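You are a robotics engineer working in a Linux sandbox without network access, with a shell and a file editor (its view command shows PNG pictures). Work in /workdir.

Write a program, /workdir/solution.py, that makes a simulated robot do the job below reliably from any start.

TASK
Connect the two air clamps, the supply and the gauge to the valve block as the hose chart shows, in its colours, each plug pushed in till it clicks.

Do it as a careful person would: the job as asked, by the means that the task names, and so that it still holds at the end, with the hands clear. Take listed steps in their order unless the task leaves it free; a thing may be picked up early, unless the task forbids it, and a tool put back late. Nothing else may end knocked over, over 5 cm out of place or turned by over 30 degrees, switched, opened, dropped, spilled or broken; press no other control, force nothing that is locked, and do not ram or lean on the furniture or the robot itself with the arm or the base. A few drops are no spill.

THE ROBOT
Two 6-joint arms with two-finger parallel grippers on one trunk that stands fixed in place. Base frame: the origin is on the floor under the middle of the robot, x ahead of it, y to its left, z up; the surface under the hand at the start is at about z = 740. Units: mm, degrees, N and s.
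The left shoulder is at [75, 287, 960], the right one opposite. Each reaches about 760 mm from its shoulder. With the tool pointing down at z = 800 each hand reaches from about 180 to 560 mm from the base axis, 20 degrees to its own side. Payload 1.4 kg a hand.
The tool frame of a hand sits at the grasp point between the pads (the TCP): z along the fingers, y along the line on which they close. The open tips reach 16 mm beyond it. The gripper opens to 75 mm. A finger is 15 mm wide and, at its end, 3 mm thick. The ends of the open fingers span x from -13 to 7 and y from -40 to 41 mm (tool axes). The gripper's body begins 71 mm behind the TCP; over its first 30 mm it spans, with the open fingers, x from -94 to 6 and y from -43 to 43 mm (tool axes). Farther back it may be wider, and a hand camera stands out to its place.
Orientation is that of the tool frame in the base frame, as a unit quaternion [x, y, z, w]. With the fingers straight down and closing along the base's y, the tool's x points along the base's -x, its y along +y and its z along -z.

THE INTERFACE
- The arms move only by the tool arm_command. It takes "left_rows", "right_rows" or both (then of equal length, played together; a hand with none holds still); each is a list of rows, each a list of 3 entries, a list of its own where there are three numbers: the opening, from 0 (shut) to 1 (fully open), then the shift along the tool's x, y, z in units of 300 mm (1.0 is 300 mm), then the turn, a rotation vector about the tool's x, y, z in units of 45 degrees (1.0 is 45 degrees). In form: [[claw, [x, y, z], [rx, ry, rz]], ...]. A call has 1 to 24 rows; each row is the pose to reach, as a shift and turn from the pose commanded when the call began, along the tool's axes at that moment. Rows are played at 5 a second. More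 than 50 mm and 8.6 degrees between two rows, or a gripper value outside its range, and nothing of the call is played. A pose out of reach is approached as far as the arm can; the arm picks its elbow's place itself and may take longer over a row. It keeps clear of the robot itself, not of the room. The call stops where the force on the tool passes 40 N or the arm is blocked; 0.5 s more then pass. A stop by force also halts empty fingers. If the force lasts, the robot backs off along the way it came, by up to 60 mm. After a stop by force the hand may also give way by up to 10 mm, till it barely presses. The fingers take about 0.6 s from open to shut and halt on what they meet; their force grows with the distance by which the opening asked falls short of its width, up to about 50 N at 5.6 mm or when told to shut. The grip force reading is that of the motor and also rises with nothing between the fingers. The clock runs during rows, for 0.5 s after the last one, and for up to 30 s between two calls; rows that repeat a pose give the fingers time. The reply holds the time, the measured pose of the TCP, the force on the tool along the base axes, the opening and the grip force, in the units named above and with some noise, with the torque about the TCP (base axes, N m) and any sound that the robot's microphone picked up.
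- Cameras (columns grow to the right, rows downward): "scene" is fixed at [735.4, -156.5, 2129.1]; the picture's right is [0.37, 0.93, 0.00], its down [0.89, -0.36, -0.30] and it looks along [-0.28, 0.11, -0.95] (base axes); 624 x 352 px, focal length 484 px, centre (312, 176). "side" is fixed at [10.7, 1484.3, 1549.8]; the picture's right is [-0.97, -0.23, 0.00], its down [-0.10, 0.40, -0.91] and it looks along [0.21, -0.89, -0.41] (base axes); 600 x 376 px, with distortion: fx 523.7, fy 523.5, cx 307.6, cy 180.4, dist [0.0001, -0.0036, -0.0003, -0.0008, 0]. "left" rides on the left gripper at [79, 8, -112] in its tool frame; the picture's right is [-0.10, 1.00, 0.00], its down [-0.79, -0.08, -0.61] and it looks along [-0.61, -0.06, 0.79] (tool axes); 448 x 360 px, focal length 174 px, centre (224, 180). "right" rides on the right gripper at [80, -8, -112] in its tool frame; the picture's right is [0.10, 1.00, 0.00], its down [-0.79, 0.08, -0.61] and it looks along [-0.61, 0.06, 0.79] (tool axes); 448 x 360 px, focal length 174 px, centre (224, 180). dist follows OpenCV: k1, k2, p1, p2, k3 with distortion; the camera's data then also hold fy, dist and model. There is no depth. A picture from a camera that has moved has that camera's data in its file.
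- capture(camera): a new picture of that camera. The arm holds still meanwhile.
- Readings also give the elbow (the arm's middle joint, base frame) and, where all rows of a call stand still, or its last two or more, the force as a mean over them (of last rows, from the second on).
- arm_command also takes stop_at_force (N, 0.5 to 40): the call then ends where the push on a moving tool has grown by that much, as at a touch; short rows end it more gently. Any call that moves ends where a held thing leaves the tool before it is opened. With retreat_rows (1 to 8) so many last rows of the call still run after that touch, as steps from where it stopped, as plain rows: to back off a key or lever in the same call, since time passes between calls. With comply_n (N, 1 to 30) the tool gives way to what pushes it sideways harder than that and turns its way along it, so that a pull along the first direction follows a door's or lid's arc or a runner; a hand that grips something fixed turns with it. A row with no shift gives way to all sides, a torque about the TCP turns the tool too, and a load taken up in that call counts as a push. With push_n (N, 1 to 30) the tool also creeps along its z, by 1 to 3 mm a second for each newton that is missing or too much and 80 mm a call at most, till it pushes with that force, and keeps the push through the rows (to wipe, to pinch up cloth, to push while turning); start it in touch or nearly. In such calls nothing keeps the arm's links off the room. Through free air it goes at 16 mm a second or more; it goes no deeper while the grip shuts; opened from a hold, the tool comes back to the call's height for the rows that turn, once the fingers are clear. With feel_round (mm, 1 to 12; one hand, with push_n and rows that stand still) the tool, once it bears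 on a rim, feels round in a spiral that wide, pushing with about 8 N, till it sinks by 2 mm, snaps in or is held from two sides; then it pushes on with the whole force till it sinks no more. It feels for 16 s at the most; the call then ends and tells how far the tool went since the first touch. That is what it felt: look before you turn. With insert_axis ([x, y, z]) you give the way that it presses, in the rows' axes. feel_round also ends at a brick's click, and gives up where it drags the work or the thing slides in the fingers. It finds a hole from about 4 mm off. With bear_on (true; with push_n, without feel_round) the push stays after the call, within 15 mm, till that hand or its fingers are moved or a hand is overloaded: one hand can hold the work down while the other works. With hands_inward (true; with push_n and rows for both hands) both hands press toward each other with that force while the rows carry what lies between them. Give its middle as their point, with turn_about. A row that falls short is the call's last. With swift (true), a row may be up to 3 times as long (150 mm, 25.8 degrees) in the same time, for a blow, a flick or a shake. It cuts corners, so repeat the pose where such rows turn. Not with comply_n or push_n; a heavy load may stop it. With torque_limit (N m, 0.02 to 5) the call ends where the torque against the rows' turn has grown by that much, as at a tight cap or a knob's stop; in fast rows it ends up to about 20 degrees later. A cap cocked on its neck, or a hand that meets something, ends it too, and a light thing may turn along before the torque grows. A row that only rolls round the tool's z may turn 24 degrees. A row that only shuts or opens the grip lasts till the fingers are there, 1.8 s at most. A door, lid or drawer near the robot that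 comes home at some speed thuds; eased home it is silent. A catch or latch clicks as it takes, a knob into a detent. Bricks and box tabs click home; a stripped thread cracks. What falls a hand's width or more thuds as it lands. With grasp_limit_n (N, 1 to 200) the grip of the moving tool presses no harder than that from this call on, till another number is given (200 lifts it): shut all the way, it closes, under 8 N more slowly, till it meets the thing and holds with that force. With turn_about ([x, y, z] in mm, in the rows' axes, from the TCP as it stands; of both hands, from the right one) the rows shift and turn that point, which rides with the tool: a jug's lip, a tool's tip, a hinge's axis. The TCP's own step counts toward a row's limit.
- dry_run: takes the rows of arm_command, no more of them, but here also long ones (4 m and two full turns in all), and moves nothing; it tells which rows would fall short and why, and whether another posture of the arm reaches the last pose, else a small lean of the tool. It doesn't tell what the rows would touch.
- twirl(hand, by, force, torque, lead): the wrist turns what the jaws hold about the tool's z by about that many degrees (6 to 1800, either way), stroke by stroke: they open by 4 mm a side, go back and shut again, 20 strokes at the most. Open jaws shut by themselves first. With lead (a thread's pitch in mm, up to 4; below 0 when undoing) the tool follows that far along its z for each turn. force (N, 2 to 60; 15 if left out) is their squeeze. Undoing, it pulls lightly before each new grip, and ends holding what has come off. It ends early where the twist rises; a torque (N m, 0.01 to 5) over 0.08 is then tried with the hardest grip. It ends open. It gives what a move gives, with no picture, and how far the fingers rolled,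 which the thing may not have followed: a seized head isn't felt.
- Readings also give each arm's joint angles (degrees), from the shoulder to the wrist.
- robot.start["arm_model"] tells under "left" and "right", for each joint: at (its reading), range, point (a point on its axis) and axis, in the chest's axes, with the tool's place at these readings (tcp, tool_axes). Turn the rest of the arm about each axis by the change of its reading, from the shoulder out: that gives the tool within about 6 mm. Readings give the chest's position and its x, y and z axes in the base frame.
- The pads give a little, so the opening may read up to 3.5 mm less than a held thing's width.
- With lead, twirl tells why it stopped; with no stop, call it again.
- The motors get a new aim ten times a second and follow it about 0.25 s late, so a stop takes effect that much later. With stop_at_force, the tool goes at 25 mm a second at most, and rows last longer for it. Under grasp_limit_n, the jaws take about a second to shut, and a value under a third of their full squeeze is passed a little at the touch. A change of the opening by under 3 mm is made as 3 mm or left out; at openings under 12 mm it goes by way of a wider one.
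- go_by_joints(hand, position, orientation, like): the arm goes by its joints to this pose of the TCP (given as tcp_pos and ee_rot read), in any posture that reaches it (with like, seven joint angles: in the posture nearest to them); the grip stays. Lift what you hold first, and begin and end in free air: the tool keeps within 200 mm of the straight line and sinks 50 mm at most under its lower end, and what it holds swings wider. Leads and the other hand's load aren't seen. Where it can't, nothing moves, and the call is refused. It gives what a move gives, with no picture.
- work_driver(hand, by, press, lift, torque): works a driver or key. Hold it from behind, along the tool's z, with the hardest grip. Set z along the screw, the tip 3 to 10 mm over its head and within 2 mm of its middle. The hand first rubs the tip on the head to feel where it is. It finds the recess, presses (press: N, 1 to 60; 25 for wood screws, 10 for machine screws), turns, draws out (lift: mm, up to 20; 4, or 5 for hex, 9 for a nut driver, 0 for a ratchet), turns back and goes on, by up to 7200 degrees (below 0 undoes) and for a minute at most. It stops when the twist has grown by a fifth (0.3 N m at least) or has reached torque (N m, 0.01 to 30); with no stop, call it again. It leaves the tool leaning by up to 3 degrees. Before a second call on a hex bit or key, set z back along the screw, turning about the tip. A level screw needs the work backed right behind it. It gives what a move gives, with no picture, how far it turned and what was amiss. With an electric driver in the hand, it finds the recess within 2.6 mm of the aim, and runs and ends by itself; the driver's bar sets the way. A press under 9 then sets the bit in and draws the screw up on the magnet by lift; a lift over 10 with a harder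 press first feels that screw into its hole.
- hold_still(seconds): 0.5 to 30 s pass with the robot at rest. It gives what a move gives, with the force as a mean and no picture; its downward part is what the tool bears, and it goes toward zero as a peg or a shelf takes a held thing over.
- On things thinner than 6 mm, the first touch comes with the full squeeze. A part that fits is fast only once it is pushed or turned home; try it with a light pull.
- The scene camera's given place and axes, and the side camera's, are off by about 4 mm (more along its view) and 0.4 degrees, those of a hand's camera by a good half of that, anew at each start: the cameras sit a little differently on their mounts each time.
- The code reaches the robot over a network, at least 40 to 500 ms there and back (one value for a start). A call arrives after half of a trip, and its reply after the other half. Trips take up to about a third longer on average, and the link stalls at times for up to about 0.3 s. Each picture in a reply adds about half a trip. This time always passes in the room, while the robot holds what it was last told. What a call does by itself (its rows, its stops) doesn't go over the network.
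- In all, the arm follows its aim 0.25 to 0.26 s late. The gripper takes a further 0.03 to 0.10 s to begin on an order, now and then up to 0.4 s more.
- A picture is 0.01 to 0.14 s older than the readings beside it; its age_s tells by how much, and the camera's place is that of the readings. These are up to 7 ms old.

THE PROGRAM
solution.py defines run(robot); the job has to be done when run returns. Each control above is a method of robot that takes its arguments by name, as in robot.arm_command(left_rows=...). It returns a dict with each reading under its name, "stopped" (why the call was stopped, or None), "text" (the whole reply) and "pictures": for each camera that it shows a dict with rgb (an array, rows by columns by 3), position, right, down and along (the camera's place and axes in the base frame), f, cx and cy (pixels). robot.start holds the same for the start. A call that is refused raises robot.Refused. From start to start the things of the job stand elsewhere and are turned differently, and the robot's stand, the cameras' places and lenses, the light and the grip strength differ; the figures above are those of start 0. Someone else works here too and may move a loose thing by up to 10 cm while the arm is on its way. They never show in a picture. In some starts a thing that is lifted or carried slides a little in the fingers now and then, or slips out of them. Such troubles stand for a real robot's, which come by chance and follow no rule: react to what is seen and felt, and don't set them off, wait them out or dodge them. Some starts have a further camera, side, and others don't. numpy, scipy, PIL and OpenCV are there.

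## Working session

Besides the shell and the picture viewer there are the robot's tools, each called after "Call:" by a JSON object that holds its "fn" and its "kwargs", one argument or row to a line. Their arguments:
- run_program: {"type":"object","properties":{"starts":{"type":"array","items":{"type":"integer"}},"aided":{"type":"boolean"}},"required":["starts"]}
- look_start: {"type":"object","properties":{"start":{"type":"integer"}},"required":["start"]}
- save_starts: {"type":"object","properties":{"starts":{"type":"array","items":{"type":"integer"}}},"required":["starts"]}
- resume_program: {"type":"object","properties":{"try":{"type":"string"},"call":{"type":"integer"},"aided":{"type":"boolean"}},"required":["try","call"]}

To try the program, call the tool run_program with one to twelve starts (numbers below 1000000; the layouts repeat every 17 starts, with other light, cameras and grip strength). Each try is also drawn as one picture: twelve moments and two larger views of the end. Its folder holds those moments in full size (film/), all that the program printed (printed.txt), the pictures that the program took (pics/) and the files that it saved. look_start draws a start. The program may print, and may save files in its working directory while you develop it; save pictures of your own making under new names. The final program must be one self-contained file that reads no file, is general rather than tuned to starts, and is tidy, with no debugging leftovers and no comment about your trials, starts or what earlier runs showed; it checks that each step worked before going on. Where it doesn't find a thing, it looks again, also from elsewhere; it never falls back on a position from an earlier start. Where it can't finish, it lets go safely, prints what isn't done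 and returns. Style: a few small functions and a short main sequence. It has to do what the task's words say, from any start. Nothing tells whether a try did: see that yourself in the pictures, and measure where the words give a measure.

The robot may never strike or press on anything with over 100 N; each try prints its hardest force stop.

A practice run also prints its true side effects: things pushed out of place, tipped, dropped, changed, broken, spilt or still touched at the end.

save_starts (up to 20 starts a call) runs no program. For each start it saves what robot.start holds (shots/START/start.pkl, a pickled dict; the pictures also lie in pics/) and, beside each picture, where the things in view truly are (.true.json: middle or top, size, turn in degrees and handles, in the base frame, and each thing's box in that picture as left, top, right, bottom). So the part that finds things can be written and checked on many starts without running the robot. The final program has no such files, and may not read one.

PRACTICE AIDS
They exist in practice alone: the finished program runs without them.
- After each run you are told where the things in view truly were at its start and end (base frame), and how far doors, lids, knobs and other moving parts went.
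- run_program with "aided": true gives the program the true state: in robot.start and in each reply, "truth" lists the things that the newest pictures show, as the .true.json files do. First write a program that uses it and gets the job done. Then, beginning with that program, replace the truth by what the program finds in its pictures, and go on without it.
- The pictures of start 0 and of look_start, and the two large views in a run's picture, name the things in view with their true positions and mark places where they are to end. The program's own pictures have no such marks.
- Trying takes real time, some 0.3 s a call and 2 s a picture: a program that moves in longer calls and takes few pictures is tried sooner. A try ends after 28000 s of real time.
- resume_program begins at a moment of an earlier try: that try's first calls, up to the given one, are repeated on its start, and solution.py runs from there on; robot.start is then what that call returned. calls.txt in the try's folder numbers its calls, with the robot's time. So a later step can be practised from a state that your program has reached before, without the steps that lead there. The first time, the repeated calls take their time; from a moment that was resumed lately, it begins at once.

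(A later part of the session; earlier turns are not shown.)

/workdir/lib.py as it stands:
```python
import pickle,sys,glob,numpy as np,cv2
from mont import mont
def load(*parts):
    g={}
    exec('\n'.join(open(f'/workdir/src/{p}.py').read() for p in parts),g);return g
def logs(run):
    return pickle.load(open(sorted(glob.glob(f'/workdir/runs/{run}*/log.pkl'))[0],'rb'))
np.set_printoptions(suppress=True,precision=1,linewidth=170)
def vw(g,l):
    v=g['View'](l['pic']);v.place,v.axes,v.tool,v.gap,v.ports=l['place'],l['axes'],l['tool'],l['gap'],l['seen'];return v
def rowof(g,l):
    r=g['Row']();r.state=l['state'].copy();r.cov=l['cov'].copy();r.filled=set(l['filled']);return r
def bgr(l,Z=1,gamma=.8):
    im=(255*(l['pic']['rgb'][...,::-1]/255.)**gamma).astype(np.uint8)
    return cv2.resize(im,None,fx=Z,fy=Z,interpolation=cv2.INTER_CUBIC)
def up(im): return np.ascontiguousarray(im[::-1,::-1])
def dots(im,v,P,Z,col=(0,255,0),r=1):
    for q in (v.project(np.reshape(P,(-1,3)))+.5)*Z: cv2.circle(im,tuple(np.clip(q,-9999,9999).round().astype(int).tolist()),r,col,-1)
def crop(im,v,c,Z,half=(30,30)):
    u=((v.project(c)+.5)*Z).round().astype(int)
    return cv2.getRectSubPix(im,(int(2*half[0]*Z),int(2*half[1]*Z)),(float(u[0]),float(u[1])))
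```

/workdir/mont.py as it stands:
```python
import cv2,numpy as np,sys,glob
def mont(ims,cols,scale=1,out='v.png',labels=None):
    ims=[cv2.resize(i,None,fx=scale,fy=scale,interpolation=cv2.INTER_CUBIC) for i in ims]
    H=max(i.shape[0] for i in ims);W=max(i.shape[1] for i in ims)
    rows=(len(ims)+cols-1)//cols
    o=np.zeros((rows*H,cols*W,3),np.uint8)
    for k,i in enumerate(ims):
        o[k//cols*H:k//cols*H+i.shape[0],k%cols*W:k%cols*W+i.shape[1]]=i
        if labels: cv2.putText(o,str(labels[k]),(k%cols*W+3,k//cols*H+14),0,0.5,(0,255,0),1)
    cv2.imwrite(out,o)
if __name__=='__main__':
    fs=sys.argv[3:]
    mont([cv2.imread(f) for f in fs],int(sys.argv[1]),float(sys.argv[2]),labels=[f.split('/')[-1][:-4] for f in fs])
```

```bash
cd /workdir && cat src/job.py src/dbg.py
```

```text
def park(arm):
    arm.move((np.array([230, arm.sign * 400, 980]) - np.r_[arm.row.state[:2], 0], tool_axes(0, 0)))


def find_row(arm):
    """Looks for the row of ports, then at it from several sides to learn the arm's errors. Tells whether it found it."""
    lookouts = ((330, 60, 900, 40), (360, 160, 900, 35), (340, -20, 880, 40), (400, 60, 920, 30), (320, 110, 930, 35),
                (380, 20, 880, 35), (390, 120, 880, 35))
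    for x, y, z, tilt in lookouts:
        arm.move((np.array([x, arm.sign * y, z]) - np.r_[arm.row.state[:2], 0], tool_axes(0, tilt)))
        arm.look()
        if arm.oriented:
            for x, y, z, yaw, tilt in ((-80, 70, 830, 0, 35), (-90, 180, 830, 25, 25), (-110, 330, 850, -25, 30)):
                arm.move((np.array([x, arm.sign * y, z]), tool_axes(arm.sign * yaw, tilt)))
                arm.look()
            break
    park(arm)
    return arm.oriented


def survey(arm, again, missed):
    """A far view and two near ones of this arm's side, from elsewhere when it looks again."""
    views, shift = [], np.array([[0, 0], [-25, -65], [15, 65]][again % 3])
    for x, y, z in ((-200, 150, 950), (-80, 320, 860), (-80, 110, 860)):
        arm.move((np.r_[(shift + [x, y]) * [1, arm.sign], z], tool_axes(0, 0)))
        views.append(arm.look())
    return Scene(views, arm.row.filled, missed)


def grasp_pose(plug, along=0, tilt=TILT):
    """The fingertips beside the back of the sleeve, or so far along the plug's axis from there."""
    R = tool_axes(plug.yaw, tilt)
    pinch = plug.at(along - 8) + along / 8 * UP
    return np.r_[pinch[:2], max(pinch[2] - 2, REST_Z)] - 11.5 * R[:, 2], R


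def clears_units(p, R):
    """Whether the gripper's body stays before the units or over them."""
    x, y, z = (p + grid([-94], [-43, 0, 43], [-71]) @ R.T).T
    return all((x < 12) | (z > np.where(abs(y) > 300, 885, 856)))


def lean_for(arm, plug, along=0, tilts=(TILT, TILT + 8, TILT - 8, 10, 0, 45)):
    """The first of these tilts at which the hand gets at a plug, or None."""
    for tilt in tilts:
        p, R = grasp_pose(plug, along, tilt)
        margins = [-20, 0, 56], [-12, 0, -3], [8, -12 * arm.sign, -6]
        if clears_units(p, R) and arm.reaches(*((p + margin, R) for margin in margins)):
            return tilt


def find_again(view, plug):
    """Corrects a plug's pose by a close view. Tells whether it still lies there."""
    spots = plug.at(*grid(np.arange(-15, 16, 1.5), np.arange(-7.5, 8, 1.5)).T)
    near = [other for other in find_plugs(view, plug.colour, spots, plug.dip) if other.axes[:, 0] @ plug.axes[:, 0] > 0.9]
    fits = [fit_plug([view], guess, np.array([3, 3, 1.2, 4, 5]), (5, 3, 2, 1.5, 1.5), grounded=True) for guess in near[:1] + [plug]]
    found = max(fits, key=lambda fit: fit.score)
    if found.score < 0.5 and not near:
        return False
    plug.centre = found.centre + 0.5 * ((plug.centre - found.centre) @ found.axes[:, 0]) * found.axes[:, 0]
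    plug.axes = found.axes
    return True


def straddle(arm, p, R, above, aside):
    """Comes down aside with shut fingers, slides over the plug, which nudges raised hoses away, opens and goes down.

    Returns how far the aim had to lie off to hold the hand in place.
    """
    low, lean = p + 0.42 * above, np.zeros(3)
    arm.glide([p + above, p + above + aside, low + aside, low], (3, 4, 6) if aside.any() else (0, 4, 0), R, (0.8, 0.6))
    arm.gap = OPEN_GAP
    for _ in range(3):
        arm.glide([low + lean] * 2, [9], R, (0.7, 0.1))
        miss = (low - arm.pose()[0]) * [1, 1, 0]
        if norm(miss) < 3:
            break
        lean += miss
    arm.glide([low + lean, p + lean, p + lean], (8, 3), R, (0.7, 0.3))
    return lean


def pick(arm, scene, plug, along, tilt):
    """Takes a plug, presses it flat on the table if its hose props it up, and draws it out from under what is above.

    Tells whether the fingers hold something of the right width.
    """
    p, R = grasp_pose(plug, along, tilt)
    above, arm.gap = turn(plug.yaw * UP) @ [-13, 0, 54], SHUT_GAP
    arm.move((np.r_[(p + above)[:2], 860], R), (p + above + 8 * UP, R))
    arm.wobble(p + above, R)
    if not find_again(arm.look(), plug):
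        return False
    (p, R), out = grasp_pose(plug, along, tilt), scene.way_out(plug, along)
    lean = straddle(arm, p, R, above, out * (cramp(plug, scene.hoses, 25, along * plug.axes[:, 0]) > 0.1))
    if any(abs((arm.pose()[0] - p) @ turn(plug.yaw * UP)) > [8, 12, 7]):
        return False
    flat = np.r_[p[:2], REST_Z - 11.5 * R[2, 2]]
    if along == 0 and p[2] > flat[2] + 1.5:
        arm.grip(LIGHT_GAP)
        arm.glide([p + lean, flat + lean, flat + lean], (8, 3), R)
        p = flat
    arm.grip(SHUT_GAP)
    if not (11.5 if along == 0 else 3.2) < arm.width < 15.5:
        return False
    arm.move((p + out + 6 * UP, R), stride=12)
    return True


def carry(arm, goal, height, axes):
    """Lifts the held plug so high and brings the hand down on the goal."""
    p, R = arm.pose()
    arm.move((np.r_[p[:2], height], R), (np.r_[min(goal[0], -85), goal[1], height], axes), (goal, axes), stride=20)


def passes_fitted(arm, y):
    low, high = sorted((arm.pose()[0][1], y))
    return any(low - 25 < PORT_Y[port] < high + 25 for port in arm.row.filled)


def let_go(arm):
    arm.grip(OPEN_GAP)
    p, R = arm.pose()
    clear = p - 45 * R[:, 2]
    clear[0] = max(clear[0], min(p[0], -145))
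    arm.move((clear, R), (np.r_[clear[:2], 870], R))


def held_plug(view, colour, tilt):
    """A plug that was taken at this tilt, in the tool's frame, if it still sits well enough to be pushed in."""
    p, R = view.tool
    axes = R @ tool_axes(0, tilt).T
    guess = Plug(colour, p + 11.5 * R[:, 2] + 8 * axes[:, 0], axes)
    plug = max((fit_plug([view], guess, np.array([4, 3.5, 1.5, 8, 1.5]), start=start) for start in (0, 7, -7)),
               key=lambda plug: plug.score)
    slid = (plug.centre - guess.centre) @ plug.axes[:, 0]
    if view.gap < 11 or plug.score < 0.3 or not -7 < slid < 12 or norm(turn_of(plug.axes @ axes.T)) > 14:
        return None
    return Plug(colour, (plug.centre - p) @ R, R.T @ plug.axes)


def before(arm, port):
    """The place of the plug's nose from which the hand's camera sees the bore over it, between the fingers."""
    return PORTS[port] + [-24, 3 * arm.sign, -7]


def line_up(arm, port, tilt):
    """Brings the held plug level before the port. Returns its nose in the tool's frame and the tool's axes, or None."""
    R = tool_axes(0, tilt)
    nose = (NOSE * AHEAD - GRIP) @ R
    for aside in (0, 0, 4, -4):
        goal = before(arm, port) + aside * LEFT
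        arm.wobble(goal + [-11, 0, 4.5] - R @ nose, R)
        arm.creep(nose, goal)
        view = arm.look()
        held = held_plug(view, COLOUR[port], tilt)
        if held is None:
            return None
        nose, level = held.at(NOSE), turn(AHEAD * -np.degrees(np.arcsin(held.axes[1, 2]))) @ held.axes.T
        if norm(turn_of(level @ R.T)) > 4:
            R = level
        elif port in view.ports or len(view.ports) > 2:
            break
    return nose, R


def touch(arm, nose, mouth):
    """Creeps ahead till the nose meets the port, and returns its place, or None if something holds it back before.

    A nose that is late is farther back on the camera's line of sight than it seemed, hence higher, so the way sinks.
    """
    def creep(depth, rise):
        arm.creep(nose, mouth + [depth, 0, rise])
        p, R = arm.pose()
        return p + R @ nose - mouth - [depth, 0, rise]

    creep(-13, -3)
    if not any(norm(creep(-5 + k, -0.3) * [0.5, 1, 1]) < 2.2 + k for k in range(3)):
        return None
    for depth, rise in ((9, -1), (16, -3.5), (23, -6)):
        x, y, z = creep(depth, rise) + [depth, 0, rise]
        if x < depth - 2:
            break
    return mouth + [x, y, max(z, -0.42 * x - 1)]


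def press(arm, place, R, force):
    """Pushes the plug ahead with this force and eases off. Returns how far the hand has gone from the place."""
    ramp = np.linspace(0, force, 2 + force // 4)[1:]
    forces = np.r_[1, 2, ramp, [force] * 3, ramp[-2::-1], 0]
    offsets = arm.dither(len(forces), 0.45)
    offsets[:2] = 0
    arm.strain([place + 4 * AHEAD] * len(forces), R, offsets, forces)
    return arm.pose()[0] - place


def push_home(arm, port, R):
    """Pushes a plug that has entered its bore until it clicks, taking a fresh grip between the pushes."""
    for force in (35, 35, 37):
        press(arm, arm.pose()[0], R, force)
        if arm.clicked:
            break
        arm.grip(OPEN_GAP - 3)
        R = tool_axes(0, TILT)
        arm.wobble(seated(port).at(-6, 0, -3) + GRIP, R)
        arm.grip(SHUT_GAP)
        if arm.width < 11:
            break
    return arm.clicked


def insert(arm, port, tilt):
    """Feels for the bore with the held plug and pushes it home. Tells whether it clicked."""
    for aside, up in ((0, 0), (0, 1.5), (-2, 0), (2, 0), (0, -2)):
        lined = line_up(arm, port, tilt)
        place = touch(arm, lined[0], PORTS[port] + [0, aside, up]) if lined else None
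        if place is None:
            break
        (nose, R), arm.clicked = lined, False
        went = press(arm, place - R @ nose, R, 13)
        entered = 1.5 < went[0] < 13 and norm(went[1:]) < 6
        if arm.clicked or entered and push_home(arm, port, R):
            return True
        forces = np.interp(np.arange(11), [0, 3, 5, 8], [0, 1, 1, 0]) * (-10 if entered else -1)
        arm.strain(arm.pose()[0] - np.outer(np.interp(np.arange(11), [5, 10], [0, 30]), AHEAD), R, arm.dither(11, 0.6), forces)
        if arm.width < 11:
            break
    return False


def connect(arm, scene, plug, tilt):
    """Takes a plug to its port and pushes it home, or else lays it down before the port."""
    waiting = Plug(plug.colour, before(arm, plug.port) - (NOSE + 11) * AHEAD + 4 * UP, np.eye(3))
    goal, R = waiting.centre + GRIP + scene.way_out(waiting), tool_axes(0, tilt)
    if pick(arm, scene, plug, 0, tilt):
        carry(arm, goal, goal[2] + 42 * passes_fitted(arm, goal[1]), R)
        if insert(arm, plug.port, tilt):
            arm.row.filled.add(plug.port)
        elif arm.width > 11:
            arm.move((goal - 30 * AHEAD, R), (goal - [30, 0, 38], R), stride=15)
    else:
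        scene.missed.append(plug.at(0))
    let_go(arm)


def shift(arm, scene, plug, urgent=()):
    """Lays a plug down at a free spot, clear of the urgent ports, taking it wherever it is easiest to get at."""
    ways = sorted((0, -20, -42, -64), key=lambda along: scene.effort(plug, along) - along / 120)
    along, tilt = next(((along, tilt) for along in ways if (tilt := lean_for(arm, plug, along)) is not None), (0, None))
    spot = next((spot for spot in scene.free_spots(plug, urgent)[:30] if lean_for(arm, spot, tilts=[TILT])), None)
    if spot and tilt is not None and pick(arm, scene, plug, along, tilt):
        goal, R = grasp_pose(spot, along, tilt)
        carry(arm, goal - 4 * UP, 832 if passes_fitted(arm, goal[1]) else goal[2] + 25, R)
    else:
        scene.missed.append(plug.at(along))
    let_go(arm)


def within_reach(arm, plug):
    return any(lean_for(arm, plug, along) is not None for along in (0, -42))


def step(arm, scene, ports, shifts):
    """Fits the next plug to one of these ports, or first moves what is in the way. Tells whether it found work."""
    plugs = sorted((plug for plug in scene.plugs if plug.port in ports), key=scene.cost)
    plug = next((plug for plug in plugs if within_reach(arm, plug)), None)
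    if plug is None:
        return False
    tilt = lean_for(arm, plug, tilts=(TILT, TILT + 8, TILT - 8))
    troubles = scene.harms(plug) | {plug: scene.effort(plug) - 0.9 + 10 * (tilt is None)}
    worst = next((other for other in sorted(troubles, key=troubles.get, reverse=True)
                  if troubles[other] > 0.5 + 0.2 * shifts[plug.port] ** 2 and within_reach(arm, other)), None)
    if worst:
        shift(arm, scene, worst, (plug.port, plug.mate.port))
        shifts[plug.port] += 1
    else:
        connect(arm, scene, plug, tilt)
    return True


def serve(arm, ports, missed, shifts):
    """Fills these ports as far as this arm can. Tells whether any was empty.

    When three surveys show nothing to fit, it moves a plug that it cannot place or that is for the other arm.
    """
    again, idle = 0, 0
    for count in range(STEPS):
        scene = survey(arm, again, missed)
        done = len(scene.filled)
        if ports <= scene.filled:
            return count > 0
        idle = 0 if step(arm, scene, ports, shifts) else idle + 1
        again = 0 if len(scene.filled) > done else again + 1
        if idle == 3:
            strays = [plug for plug in scene.plugs if plug.port not in ports and arm.sign * plug.centre[1] > -60]
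            if strays:
                shift(arm, scene, min(strays, key=scene.effort))
            break
    return True


def work(arms):
    """Each arm fills its half of the row, then both help where they reach, till a last look finds all ports filled."""
    row, missed, shifts = arms[0].row, [], np.zeros(len(PORTS))
    for k, arm in enumerate(arms * ROUNDS):
        mine = (arm.sign * PORT_Y > 0) | (k > 1) & (arm.sign * (PORT_Y + row.state[1]) > -80)
        busy = serve(arm, set(np.nonzero(mine)[0].tolist()), missed, shifts)
        park(arm)
        if not busy and len(row.filled) == len(PORTS):
            return


def run(robot):
    row = Row()
    arms = [Arm(robot, side, row) for side in ("left", "right")]
    try:
        park(arms[0])
        if all([find_row(arm) for arm in arms[::-1]]):
            work(arms)
    except robot.Refused as refusal:
        print("Stopped by a refused call:", refusal)
        for arm in arms:
            let_go(arm)
    for port in sorted(set(range(len(PORTS))) - row.filled):
        print(f"Not done: no {COLOUR[port]} plug has clicked into {PORT_NAMES[port]}.")

import pickle as _pk, time as _tm, sys as _sys, traceback as _tb
np.set_printoptions(suppress=True,precision=1,linewidth=170,floatmode='fixed',sign=' ')
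LOG=[];EV=[];TAG=[''];TRUTH=[None];CALLS=[0];ARMS={}
class _Counting:
    def __init__(s,r): s._r=r;s.start=r.start;s.Refused=r.Refused
    def __getattr__(s,n):
        f=getattr(s._r,n)
        def g(**k):
            r=f(**k);CALLS[0]+=1
            x=[l for l in r['text'].split('\n') if 'out of reach' in l or not l.startswith(('left','right','clock','chest','stops so','taken'))] if n!='dry_run' else []
            if x: P('   !',[y.replace('; the commanded pose is now the measured one','').replace('stopped in ','')[:130] for y in x])
            return r
        return g
def P(*a): print(f'[{CALLS[0]}]',*a)
def _look(self):
    r=self.robot.capture(camera=self.side);picture=r['pictures'][self.side];TRUTH[0]=r.get('truth')
    v=self.register(picture)
    LOG.append(dict(pic=picture,side=self.side,place=v.place,axes=v.axes,tool=v.tool,gap=v.gap,seen=v.ports,angles=self.angles,reading=self.reading,state=self.row.state.copy(),cov=self.row.cov.copy(),filled=set(self.row.filled),tag=_sys._getframe(1).f_code.co_name,truth=TRUTH[0],call=CALLS[0]))
    v.n=len(LOG)-1
    return v
Arm.look=_look
_init=Arm.__init__
def _i(self,*a): _init(self,*a);ARMS[self.side]=self
Arm.__init__=_i
SNAP={}
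def snap():
    a=ARMS['left'];SNAP[CALLS[0]]=dict(state=a.row.state.copy(),cov=a.row.cov.copy(),filled=set(a.row.filled),arms={k:dict(aim=x.aim,gap=x.gap,looked=x.looked,oriented=x.oriented) for k,x in ARMS.items()})
def dump():
    _pk.dump(LOG,open('log.pkl','wb'));_pk.dump(SNAP,open('snap.pkl','wb'))
def rel(a):
    p,R=a.pose();k=abs(PORT_Y-p[1]).argmin();return f'{p-[0,PORT_Y[k],PORT_Z] if TAG[0]=="insert" else p} {turn_of(R@tool_axes(0,TILT).T)} w{a.width} t{a.reply["clock"]:.0f}'
def wrap(name,after,owner=None,before=None):
    f=getattr(owner,name) if owner else globals()[name]
    def g(*a,**k):
        if not owner and name in('pick','insert','survey','carry','let_go'): TAG[0]=name;snap()
        if before: before(*a,**k)
        r=f(*a,**k);after(r,*a,**k);return r
    setattr(owner,name,g) if owner else globals().__setitem__(name,g)
def ps(p): return f'{p.colour} {p.centre[:2].round().astype(int)} y{p.yaw:.0f} d{p.dip:.0f} s{p.score:.2f}'
LIMIT=[1000]
def _sv(r,arm,again,missed):
    if arm.reply['clock']>LIMIT[0]: raise TimeoutError
    P('SURVEY',arm.side,'pic',len(LOG)-3,sorted(arm.row.filled),f't{arm.reply["clock"]:.0f}')
    for p in sorted(r.plugs,key=lambda p:-p.centre[1]):
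        if arm.sign*p.centre[1]>-160: print('       ',ps(p),'->',p.port,f'e{r.effort(p):.2f}','' if p.port is None else f'c{r.cost(p):.2f}')
wrap('survey',_sv)
wrap('connect',lambda *a:None,before=lambda arm,sc,p,t:P('CONNECT',ps(p),'->',p.port,'tilt',round(t)))
wrap('shift',lambda *a:None,before=lambda arm,sc,p,*a:P('SHIFT',ps(p),a))
wrap('find_again',lambda r,v,p:P('   again',ps(p) if r else None,'pic',len(LOG)-1))
wrap('pick',lambda r,arm,sc,p,*a:P('  pick',a,r,rel(arm)))
wrap('straddle',lambda r,arm,p,R,ab,a:P('   aside',a,'lean',r) if a.any() or r.any() else 0)
wrap('way_out',lambda r,sc,p,al=0:r.any() and P('   out' if p.centre[2]<775 else '   lane',r),Scene)
wrap('carry',lambda r,arm,g,h,R:P('  carry',g,round(h),'err',arm.pose()[0]-g,'w',arm.width))
wrap('let_go',lambda r,arm:None)
def _hp(r,v,c,t):
    T=tool_axes(0,TILT);P('  held',None if r is None else f'{T@r.centre} {turn_of(T@r.axes)}','w',v.gap,'ports',LOG[-1]['seen'],'pic',len(LOG)-1)
wrap('held_plug',_hp)
NOSE_T=[np.zeros(3)]
def _n(arm):
    p,R=arm.pose();n=p+R@NOSE_T[0];k=abs(PORT_Y-n[1]).argmin();return f'{n-PORTS[k]} {turn_of(R@tool_axes(0,TILT).T)}'
def _cr(r,arm,tip,goal):
    NOSE_T[0]=tip;p,R=arm.pose()
    if goal[0]>0: P('   touch',_n(arm),'prev',*EV[-2:])
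    EV.append(p+R@tip-goal)
wrap('creep',_cr,Arm)
def _st(r,arm,p,R,s,f=0):
    if TAG[0]!='insert' or np.ndim(f)==0: P('   wob',len(p),arm.pose()[0]-p[-1],'F',np.array(arm.reply[arm.side+'_wrist_force']))
    else: P(f'   push {f[abs(f).argmax()]:.0f}',_n(arm))
wrap('strain',_st,Arm)
wrap('insert',lambda r,arm,port,t:P(' insert',port,r))
_lc=link_costs
def link_costs(v,pl):
    r=_lc(v,pl);print('      links',pl[0].colour,[f'P{p.port}' if p.port is not None else int(p.centre[1]) for p in pl],r[np.triu_indices(len(pl),1)]);return r
_run=run
def run(robot):
    print('wall',_tm.strftime('%H:%M:%S'))
    try: main(_Counting(robot))
    except Exception: _tb.print_exc(file=_sys.stdout)
    dump()
    print('FILLED',sorted(ARMS['left'].row.filled),'cpu',round(_tm.process_time()),'wall',_tm.strftime('%H:%M:%S'))
main=_run
def restore(robot,run,call):
    S=_pk.load(open(__import__('glob').glob(f'/workdir/runs/{run}*/snap.pkl')[0],'rb'))[call];CALLS[0]=call
    row=Row();row.state,row.cov,row.filled=S['state'],S['cov'],S['filled']
    arms=[Arm(robot,s,row) for s in('left','right')] if 'left_joint angles' in robot.start else None
    for a in arms:
        a.__dict__.update(S['arms'][a.side])
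    return arms
def truth_of(arm,colour,origin,port):
    r=arm.robot.capture(camera=arm.side);m=np.r_[origin,0]+PORTS[port]
    t=min((t for t in r['truth'] if t['name']==colour+' hose plug'),key=lambda t:norm(np.array(t['centre'])-m))
    LOG.append(dict(pic=r['pictures'][arm.side]))
    return f"TRUE nose {np.array(t['centre'])+[26,0,0]-m} yaw {t['yaw']+90} tilt {t['tilt']} pic {len(LOG)-1}"
```

Call:
{"fn": "run_program", "kwargs": {
  "starts": [1],
  "aided": true
}}

```text
start 1: the program ran to its end; ended at 1004 s after 550 calls; force stops 0; side effects: none; picture: runs/049_start1/film.png
truly, at the start (base frame, mm): yellow clamp hose middle [247.0, 288.0, 744.0]; yellow hose plug middle [354.0, 349.0, 747.0], turned -83.0 degrees; yellow hose plug middle [365.0, 254.0, 747.0], turned -83.0 degrees; blue clamp hose middle [327.0, 181.0, 744.0]; blue hose plug middle [442.0, 223.0, 747.0], turned -93.0 degrees; blue hose plug middle [437.0, 127.0, 747.0], turned -93.0 degrees; red clamp hose middle [262.0, 101.0, 746.0]; red hose plug middle [369.0, 163.0, 748.0], turned -81.0 degrees; red hose plug middle [379.0, 66.0, 747.0], turned -84.0 degrees; red clamp hose middle [249.0, 36.0, 746.0]; red hose plug middle [352.0, 102.0, 747.0], turned -79.0 degrees; red hose plug middle [368.0, 9.0, 747.0], turned -81.0 degrees; blue clamp hose middle [313.0, -124.0, 746.0]; blue hose plug middle [429.0, -99.0, 747.0], turned -102.0 degrees; blue hose plug middle [421.0, -179.0, 747.0], turned -95.0 degrees; white clamp hose middle [305.0, -174.0, 744.0]
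truly, at the end (base frame, mm): yellow clamp hose middle [375.0, 278.0, 770.0]; yellow hose plug middle [474.0, 395.0, 785.0], turned -89.0 degrees; yellow hose plug middle [474.0, 161.0, 785.0], turned -92.0 degrees; blue clamp hose middle [373.0, 182.0, 767.0]; blue hose plug middle [474.0, 291.0, 785.0], turned -89.0 degrees; blue hose plug middle [474.0, 72.0, 785.0], turned -91.0 degrees; red clamp hose middle [363.0, 182.0, 770.0]; red hose plug middle [474.0, 248.0, 785.0], turned -90.0 degrees; red hose plug middle [474.0, 116.0, 785.0], turned -90.0 degrees; red clamp hose middle [372.0, -83.0, 770.0]; red hose plug middle [474.0, 27.0, 785.0], turned -88.0 degrees; red hose plug middle [473.0, -191.0, 784.0], turned -92.0 degrees; blue clamp hose middle [349.0, -70.0, 761.0]; blue hose plug middle [474.0, -16.0, 785.0], turned -90.0 degrees; blue hose plug middle [420.0, -199.0, 758.0], turned -129.0 degrees; white clamp hose middle [377.0, -177.0, 766.0]
]
[505]    ! ['right hand out of reach, approached as far as the arm can: row 1 (row 1: joint 6 at its end (1 is at the shoulder); short by 32.0 ']
[505]    wob 19 [-3.1  0.5 36.3] F [ 3.4  0.6 -0.4]
[506]    again None pic 93
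[506]   pick (0, 30.0) False [-158.8 -165.8  847.7] [ -0.9   1.7 144.3] w1.3 t925
[508]    ! ['right hand out of reach, approached as far as the arm can: row 1 (row 1: joint 6 at its end (1 is at the shoulder); short by 12.0 ']
[514] SURVEY right pic 94 [0, 1, 2, 3, 4, 5, 6, 7, 8, 10, 11] t938
        blue [ -73 -258] y-41 d19 s0.88 -> 9 e1.50 c-7.50
[516] CONNECT blue [ -73 -258] y-41 d19 s0.88 -> 9 tilt 30
[518]    wob 19 [  5.7   3.6  11.5] F [ 1.1  0.0  0.0]
[519]    again blue [ -73 -259] y-41 d20 s0.88 pic 97
[519]    out [-5 -6  0]
[520]    wob 13 [ 4.8 -0.5  2.8] F [ 0.5 -0.4  0.0]
[521]    wob 9 [-0.6 -1.2  0.5] F [-2.2 -0.3  0.3]
[522]    wob 11 [ 1.1 -0.7  4.8] F [-1.0  0.7  2.9]
[522]    aside [-5 -6  0] lean [ 0.0  0.0  0.0]
[524]    wob 11 [ 2.6  1.2  9.0] F [-1.0  0.8  5.3]
[525]   pick (0, 30.0) False [ -78.3 -247.1  767.0] [  0.8  -1.0 -40.6] w2.9 t962
[533] SURVEY right pic 98 [0, 1, 2, 3, 4, 5, 6, 7, 8, 10, 11] t972
        blue [ -62 -250] y-40 d11 s0.58 -> 9 e1.02 c-7.98
[535] CONNECT blue [ -62 -250] y-40 d11 s0.58 -> 9 tilt 30
[537]    wob 19 [-0.1 -0.5 -0.1] F [-1.6 -0.8 -0.3]
[538]    again blue [ -61 -258] y-39 d15 s0.58 pic 101
[538]    out [-5 -9  0]
[539]    wob 13 [ 2.5 -2.1  1.8] F [-1.5 -3.0  0.1]
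[540]    wob 9 [-1.2 -3.9  0.6] F [ 0.5 -0.8  0.6]
[541]    wob 9 [-3.1 -5.6 -0.1] F [-1.5 -1.8  0.2]
[542]    wob 11 [-1.3 -3.5  8.2] F [-3.1 -1.5  5.7]
[542]    aside [-5 -9  0] lean [ 1.2  3.9  0.0]
[542]   pick (0, 30.0) False [ -71.9 -249.1  769.9] [ -1.2  -0.5 -39.2] w25.5 t993
Traceback (most recent call last):
  File "solution.py", line 1083, in run
    try: main(_Counting(robot))
         ~~~~^^^^^^^^^^^^^^^^^^
  File "solution.py", line 999, in run
    work(arms)
    ~~~~^^^^^^
  File "solution.py", line 987, in work
    busy = serve(arm, set(np.nonzero(mine)[0].tolist()), missed, shifts)
  File "solution.py", line 968, in serve
    scene = survey(arm, again, missed)
  File "solution.py", line 1043, in g
    r=f(*a,**k);after(r,*a,**k);return r
                ~~~~~^^^^^^^^^^
  File "solution.py", line 1048, in _sv
    if arm.reply['clock']>LIMIT[0]: raise TimeoutError
                                    ^^^^^^^^^^^^^^^^^^
TimeoutError
FILLED [0, 1, 2, 3, 4, 5, 6, 7, 8, 10, 11] cpu 72 wall 16:46:40
```

```bash
cd /workdir && python3 sm.py 049 | cut -c1-200 | head -220
```

```text
[25] L p8 t35 C yellow [-125 204] y7 d-1 s0.97 -> 3 tilt 30 pick+ h t(3.9,1.0,-2.3) 13N:12.3 *35N:20.7 OK
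[52] L p13 t85 C yellow [-125 297] y53 d1 s0.91 -> 0 tilt 30 pick+ h t(3.0,0.1,-1.2) 13N:10.0 *35N:19.2 OK
[79] L p18 t136 C blue [-50 77] y-3 d-0 s0.78 -> 5 tilt 30 pick+ h t(5.3,-0.0,-1.1) 13N:12.5 *35N:20.2 OK
[106] L p23 t186 C blue [-40 174] y18 d-0 s0.89 -> 1 tilt 30 pick+ h h t(5.5,0.3,-2.3) 13N:10.8 *35N:20.7 OK
[136] L p29 t243 S red [-108 16] y7 d-0 s0.91 ((2, 4),) pick+ 
[158] L p33 t275 C red [-121 136] y25 d2 s0.77 -> 2 tilt 30 pick+ h t(6.7,0.2,-1.4) 13N:13.4 35N:17.9 *35N:25.0 OK
[190] L p38 t338 C red [-75 -2] y-34 d1 s0.80 -> 4 tilt 30 pick+ h t(-0.8,1.3,-6.2) 13N:-0.9 -1N:-28.3 h t(1.2,-0.1,0.5) 13N:6.8 35N:13.7 *35N:14.1 OK
[229] L p44 t418 
[236] R p47 t431 S blue [-57 -149] y-12 d0 s0.82 ((8, 11),) pick+ 
[258] R p51 t463 C white [-60 -199] y-9 d0 s0.91 -> 8 tilt 30 pick+ h t(4.6,0.9,-1.6) 13N:10.2 35N:15.8 *35N:24.2 OK
[289] R p56 t524 C white [-78 -290] y-33 d1 s0.89 -> 11 tilt 30 pick+ h t(0.9,2.5,-6.0) 13N:1.5 -1N:-29.7 h t(3.7,0.6,-1.2) 13N:10.0 35N:16.0 *35N:15.2 OK
[329] R p62 t605 S blue [-58 -224] y-2 d3 s0.87 ((10, 6),) pick+ 
[351] R p66 t636 C red [-118 -39] y-6 d1 s0.87 -> 10 tilt 30 a(0,0) pick+ h t(-0.2,-1.3,-6.2) 13N:-0.3 -1N:-32.0 h t(1.5,0.4,-1.5) 13N:7.4 35N:10.7 *35N:20.1 OK
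[393] R p72 t724 C red [-123 -63] y49 d4 s0.87 -> 6 tilt 30 pick+ h t(3.2,-0.7,-1.6) 13N:10.3 35N:14.9 *35N:23.5 OK
[424] R p77 t785 C blue [-76 -86] y5 d1 s0.80 -> 7 tilt 30 pick+ h t(4.1,0.5,-0.7) 13N:10.8 35N:14.8 *35N:25.0 OK
[455] R p82 t845 C blue [-90 -226] y-32 d12 s0.61 -> 9 tilt 30 a(10,21) pickFAIL 
[475] R p86 t881 S blue [-83 -227] y-30 d1 s0.67 ((9, 7),) a(10,18) pick-20+ 
[498] R p90 t918 S blue [-178 -152] y147 d-14 s0.33 ((9, 7),) OOR OOR LOST pickFAIL OOR 
[514] R p94 t938 C blue [-73 -258] y-41 d19 s0.88 -> 9 tilt 30 a(-5,-6) pickFAIL 
[533] R p98 t972 C blue [-62 -250] y-40 d11 s0.58 -> 9 tilt 30 a(-5,-9) pickFAIL 
Traceback (most recent call last):
TimeoutError
FILLED [0, 1, 2, 3, 4, 5, 6, 7, 8, 10, 11] cpu 72 wall 16:46:40
```

View /workdir/runs/049_start1/film.png

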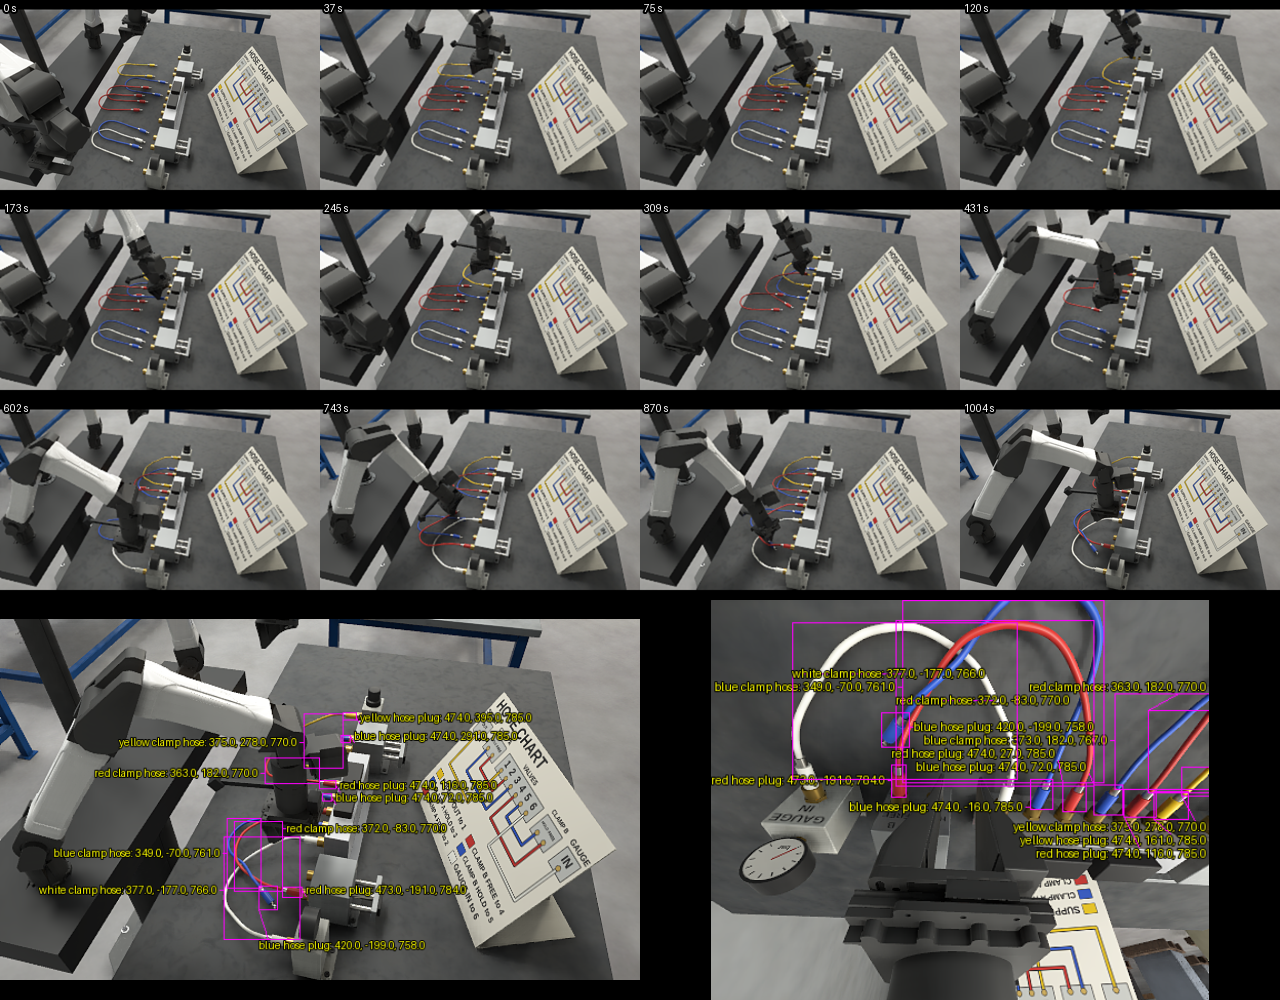

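```bash
cd /workdir && cat t2.py && python3 t2.py 049 3 1.1 47 51 56 62 66 72 77 82 86 && sed -n '/^\[4[45][0-9]\]/,/^\[506\]/p' runs/049_start1/printed.txt | cut -c1-160 | grep -v links | head -90
```

```text
from lib import *
L=logs(sys.argv[1]);ids=list(map(int,sys.argv[4:]))
mont([up(bgr(L[i],float(sys.argv[3]))) for i in ids],int(sys.argv[2]),labels=[f"{i} {L[i].get('tag')} {L[i].get('seen')}" for i in ids])
[441]    touch [ 4.1  0.5 -0.7] [ 1.2 -1.6 -2.6] prev [-0.9 -0.1  0.2] [ 1.3  0.5  0.6]
[442]    push 13 [ 10.8   1.1   2.6] [ 0.7 -1.0 -0.6]
[443]    ! ['row 14 (right hand): the arm was blocked']
[443]    push 35 [14.8 -0.4  4.6] [ 0.8 -0.8 -1.2]
[445]    wob 19 [ 7.1 -3.6  2.9] F [ 1.0 -0.3 -1.1]
[447]    ! ['heard: snap', 'row 14 (right hand): the arm was blocked']
[447]    push 35 [25.0 -0.7  3.8] [ 0.7 -1.7 -1.1]
[447]  insert 7 True
[455] SURVEY right pic 82 [0, 1, 2, 3, 4, 5, 6, 7, 8, 10, 11] t845
        blue [ -90 -226] y-32 d12 s0.61 -> 9 e1.07 c-7.93
[457] CONNECT blue [ -90 -226] y-32 d12 s0.61 -> 9 tilt 30
[459]    wob 19 [ 2.5 -2.4 -0.3] F [ 0.8  0.4 -0.6]
[460]    again blue [ -90 -228] y-32 d17 s0.61 pic 85
[460]    out [ 10  21   0]
[461]    wob 13 [ 1.2  2.1 -2.1] F [ 3.0  2.3 -1.9]
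[462]    wob 9 [ 5.0  4.1  3.6] F [ 0.3  0.7 -1.2]
[463]    wob 9 [ 6.2  4.7  4.8] F [-1.4  0.1  0.0]
[464]    wob 11 [ 6.0  6.2  7.0] F [ 0.0  1.2  1.7]
[464]    aside [ 10  21   0] lean [-5.0 -4.1  0.0]
[466]    wob 11 [ 7.2  6.1  8.2] F [ 0.5  1.3  2.3]
[467]   pick (0, 30.0) False [ -98.6 -217.5  768.0] [  1.8  -1.4 -32.0] w2.3 t871
[475] SURVEY right pic 86 [0, 1, 2, 3, 4, 5, 6, 7, 8, 10, 11] t881
        blue [-129   78] y-52 d-13 s0.32 -> None e1.38 
        blue [ -83 -227] y-30 d1 s0.67 -> 9 e1.70 c-7.30
[478] SHIFT blue [ -83 -227] y-30 d1 s0.67 ((9, 7),)
[482]    wob 19 [-0.5  0.5  1.3] F [-0.1 -0.4  1.1]
[483]    again blue [ -81 -226] y-33 d3 s0.67 pic 89
[483]    out [ 10  18   0]
[484]    wob 13 [ 1.6 -0.3 -4.8] F [ 2.3  2.5 -2.4]
[485]    wob 9 [ 3.1  1.4  1.7] F [ 1.2  0.3  0.8]
[486]    wob 9 [ 3.0  1.6  1.7] F [-0.8 -0.1 -0.6]
[487]    wob 11 [ 3.2  2.7  3.8] F [-0.5  0.3  0.7]
[487]    aside [ 10  18   0] lean [-3.1 -1.4  0.0]
[489]   pick (-20, 30.0) True [ -98.4 -190.4  767.2] [  0.7  -0.3 -32.8] w8.6 t905
[490]   carry [-113.8 -262.8  753.5] 832 err [ 11.9   6.0   9.4] w 8.6
[498] SURVEY right pic 90 [0, 1, 2, 3, 4, 5, 6, 7, 8, 10, 11] t918
        blue [-178 -152] y147 d-14 s0.33 -> None e1.24 
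        blue [ -72 -258] y-42 d17 s0.91 -> 9 e1.26 c-7.74
[501] SHIFT blue [-178 -152] y147 d-14 s0.33 ((9, 7),)
[504]    ! ['right hand out of reach, approached as far as the arm can: row 18 (row 18: joint 6 at its end (1 is at the shoulder); short by 2.0']
[505]    ! ['right hand out of reach, approached as far as the arm can: row 1 (row 1: joint 6 at its end (1 is at the shoulder); short by 32.0 ']
[505]    wob 19 [-3.1  0.5 36.3] F [ 3.4  0.6 -0.4]
[506]    again None pic 93
```

View /workdir/v.png

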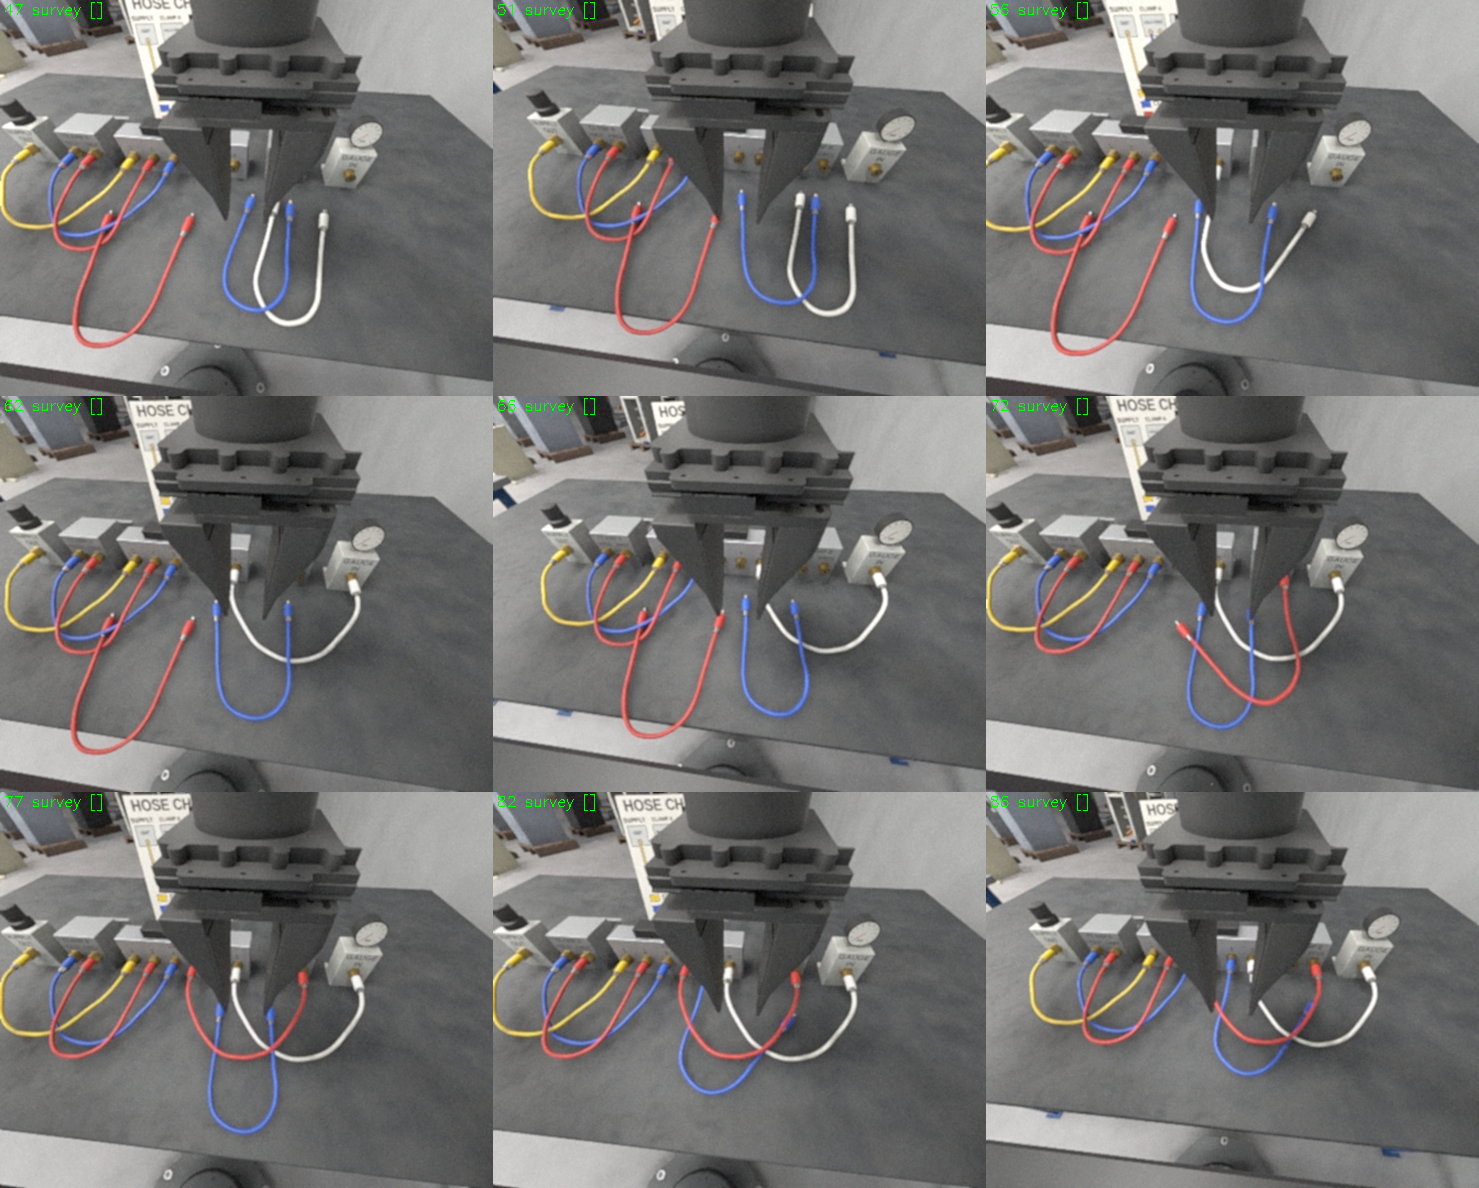

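```bash
cd /workdir && cat lib.py | head -60 && python3 - <<'E'
from lib import *
L=logs('049')
for i in (77,78,79,82,84,85,88,89,92,96,97,100,101):
    t=[t for t in L[i]['truth'] if t['name']=='blue hose plug' and t['centre'][1]<-100]
    print(i,[(np.array(x['centre'])-[486,49.5,0],round(x['yaw']+90),x.get('tilt')) for x in t])
E
python3 t2.py 049 3 1.2 84 85 89 92 97 101
```

```text
import pickle,sys,glob,numpy as np,cv2
from mont import mont
def load(*parts):
    g={}
    exec('\n'.join(open(f'/workdir/src/{p}.py').read() for p in parts),g);return g
def logs(run):
    return pickle.load(open(sorted(glob.glob(f'/workdir/runs/{run}*/log.pkl'))[0],'rb'))
np.set_printoptions(suppress=True,precision=1,linewidth=170)
def vw(g,l):
    v=g['View'](l['pic']);v.place,v.axes,v.tool,v.gap,v.ports=l['place'],l['axes'],l['tool'],l['gap'],l['seen'];return v
def rowof(g,l):
    r=g['Row']();r.state=l['state'].copy();r.cov=l['cov'].copy();r.filled=set(l['filled']);return r
def bgr(l,Z=1,gamma=.8):
    im=(255*(l['pic']['rgb'][...,::-1]/255.)**gamma).astype(np.uint8)
    return cv2.resize(im,None,fx=Z,fy=Z,interpolation=cv2.INTER_CUBIC)
def up(im): return np.ascontiguousarray(im[::-1,::-1])
def dots(im,v,P,Z,col=(0,255,0),r=1):
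    for q in (v.project(np.reshape(P,(-1,3)))+.5)*Z: cv2.circle(im,tuple(np.clip(q,-9999,9999).round().astype(int).tolist()),r,col,-1)
def crop(im,v,c,Z,half=(30,30)):
    u=((v.project(c)+.5)*Z).round().astype(int)
    return cv2.getRectSubPix(im,(int(2*half[0]*Z),int(2*half[1]*Z)),(float(u[0]),float(u[1])))
77 [(array([ -75. , -182.5,  749. ]), 3, 85)]
78 [(array([ -75. , -182.5,  749. ]), 3, 85)]
79 [(array([ -75. , -182.5,  749. ]), 3, 85)]
82 [(array([ -89. , -228.5,  749. ]), -36, 84)]
84 [(array([ -89. , -228.5,  749. ]), -36, 84)]
85 [(array([ -89. , -228.5,  749. ]), -36, 84)]
88 [(array([ -82. , -227.5,  749. ]), -33, 84)]
89 [(array([ -82. , -227.5,  749. ]), -33, 84)]
92 [(array([ -72. , -259.5,  752. ]), -44, 71)]
96 [(array([ -72. , -259.5,  752. ]), -44, 71)]
97 [(array([ -72. , -259.5,  752. ]), -44, 71)]
100 [(array([ -68. , -252.5,  759. ]), -41, 75)]
101 [(array([ -68. , -252.5,  759. ]), -41, 75)]
```

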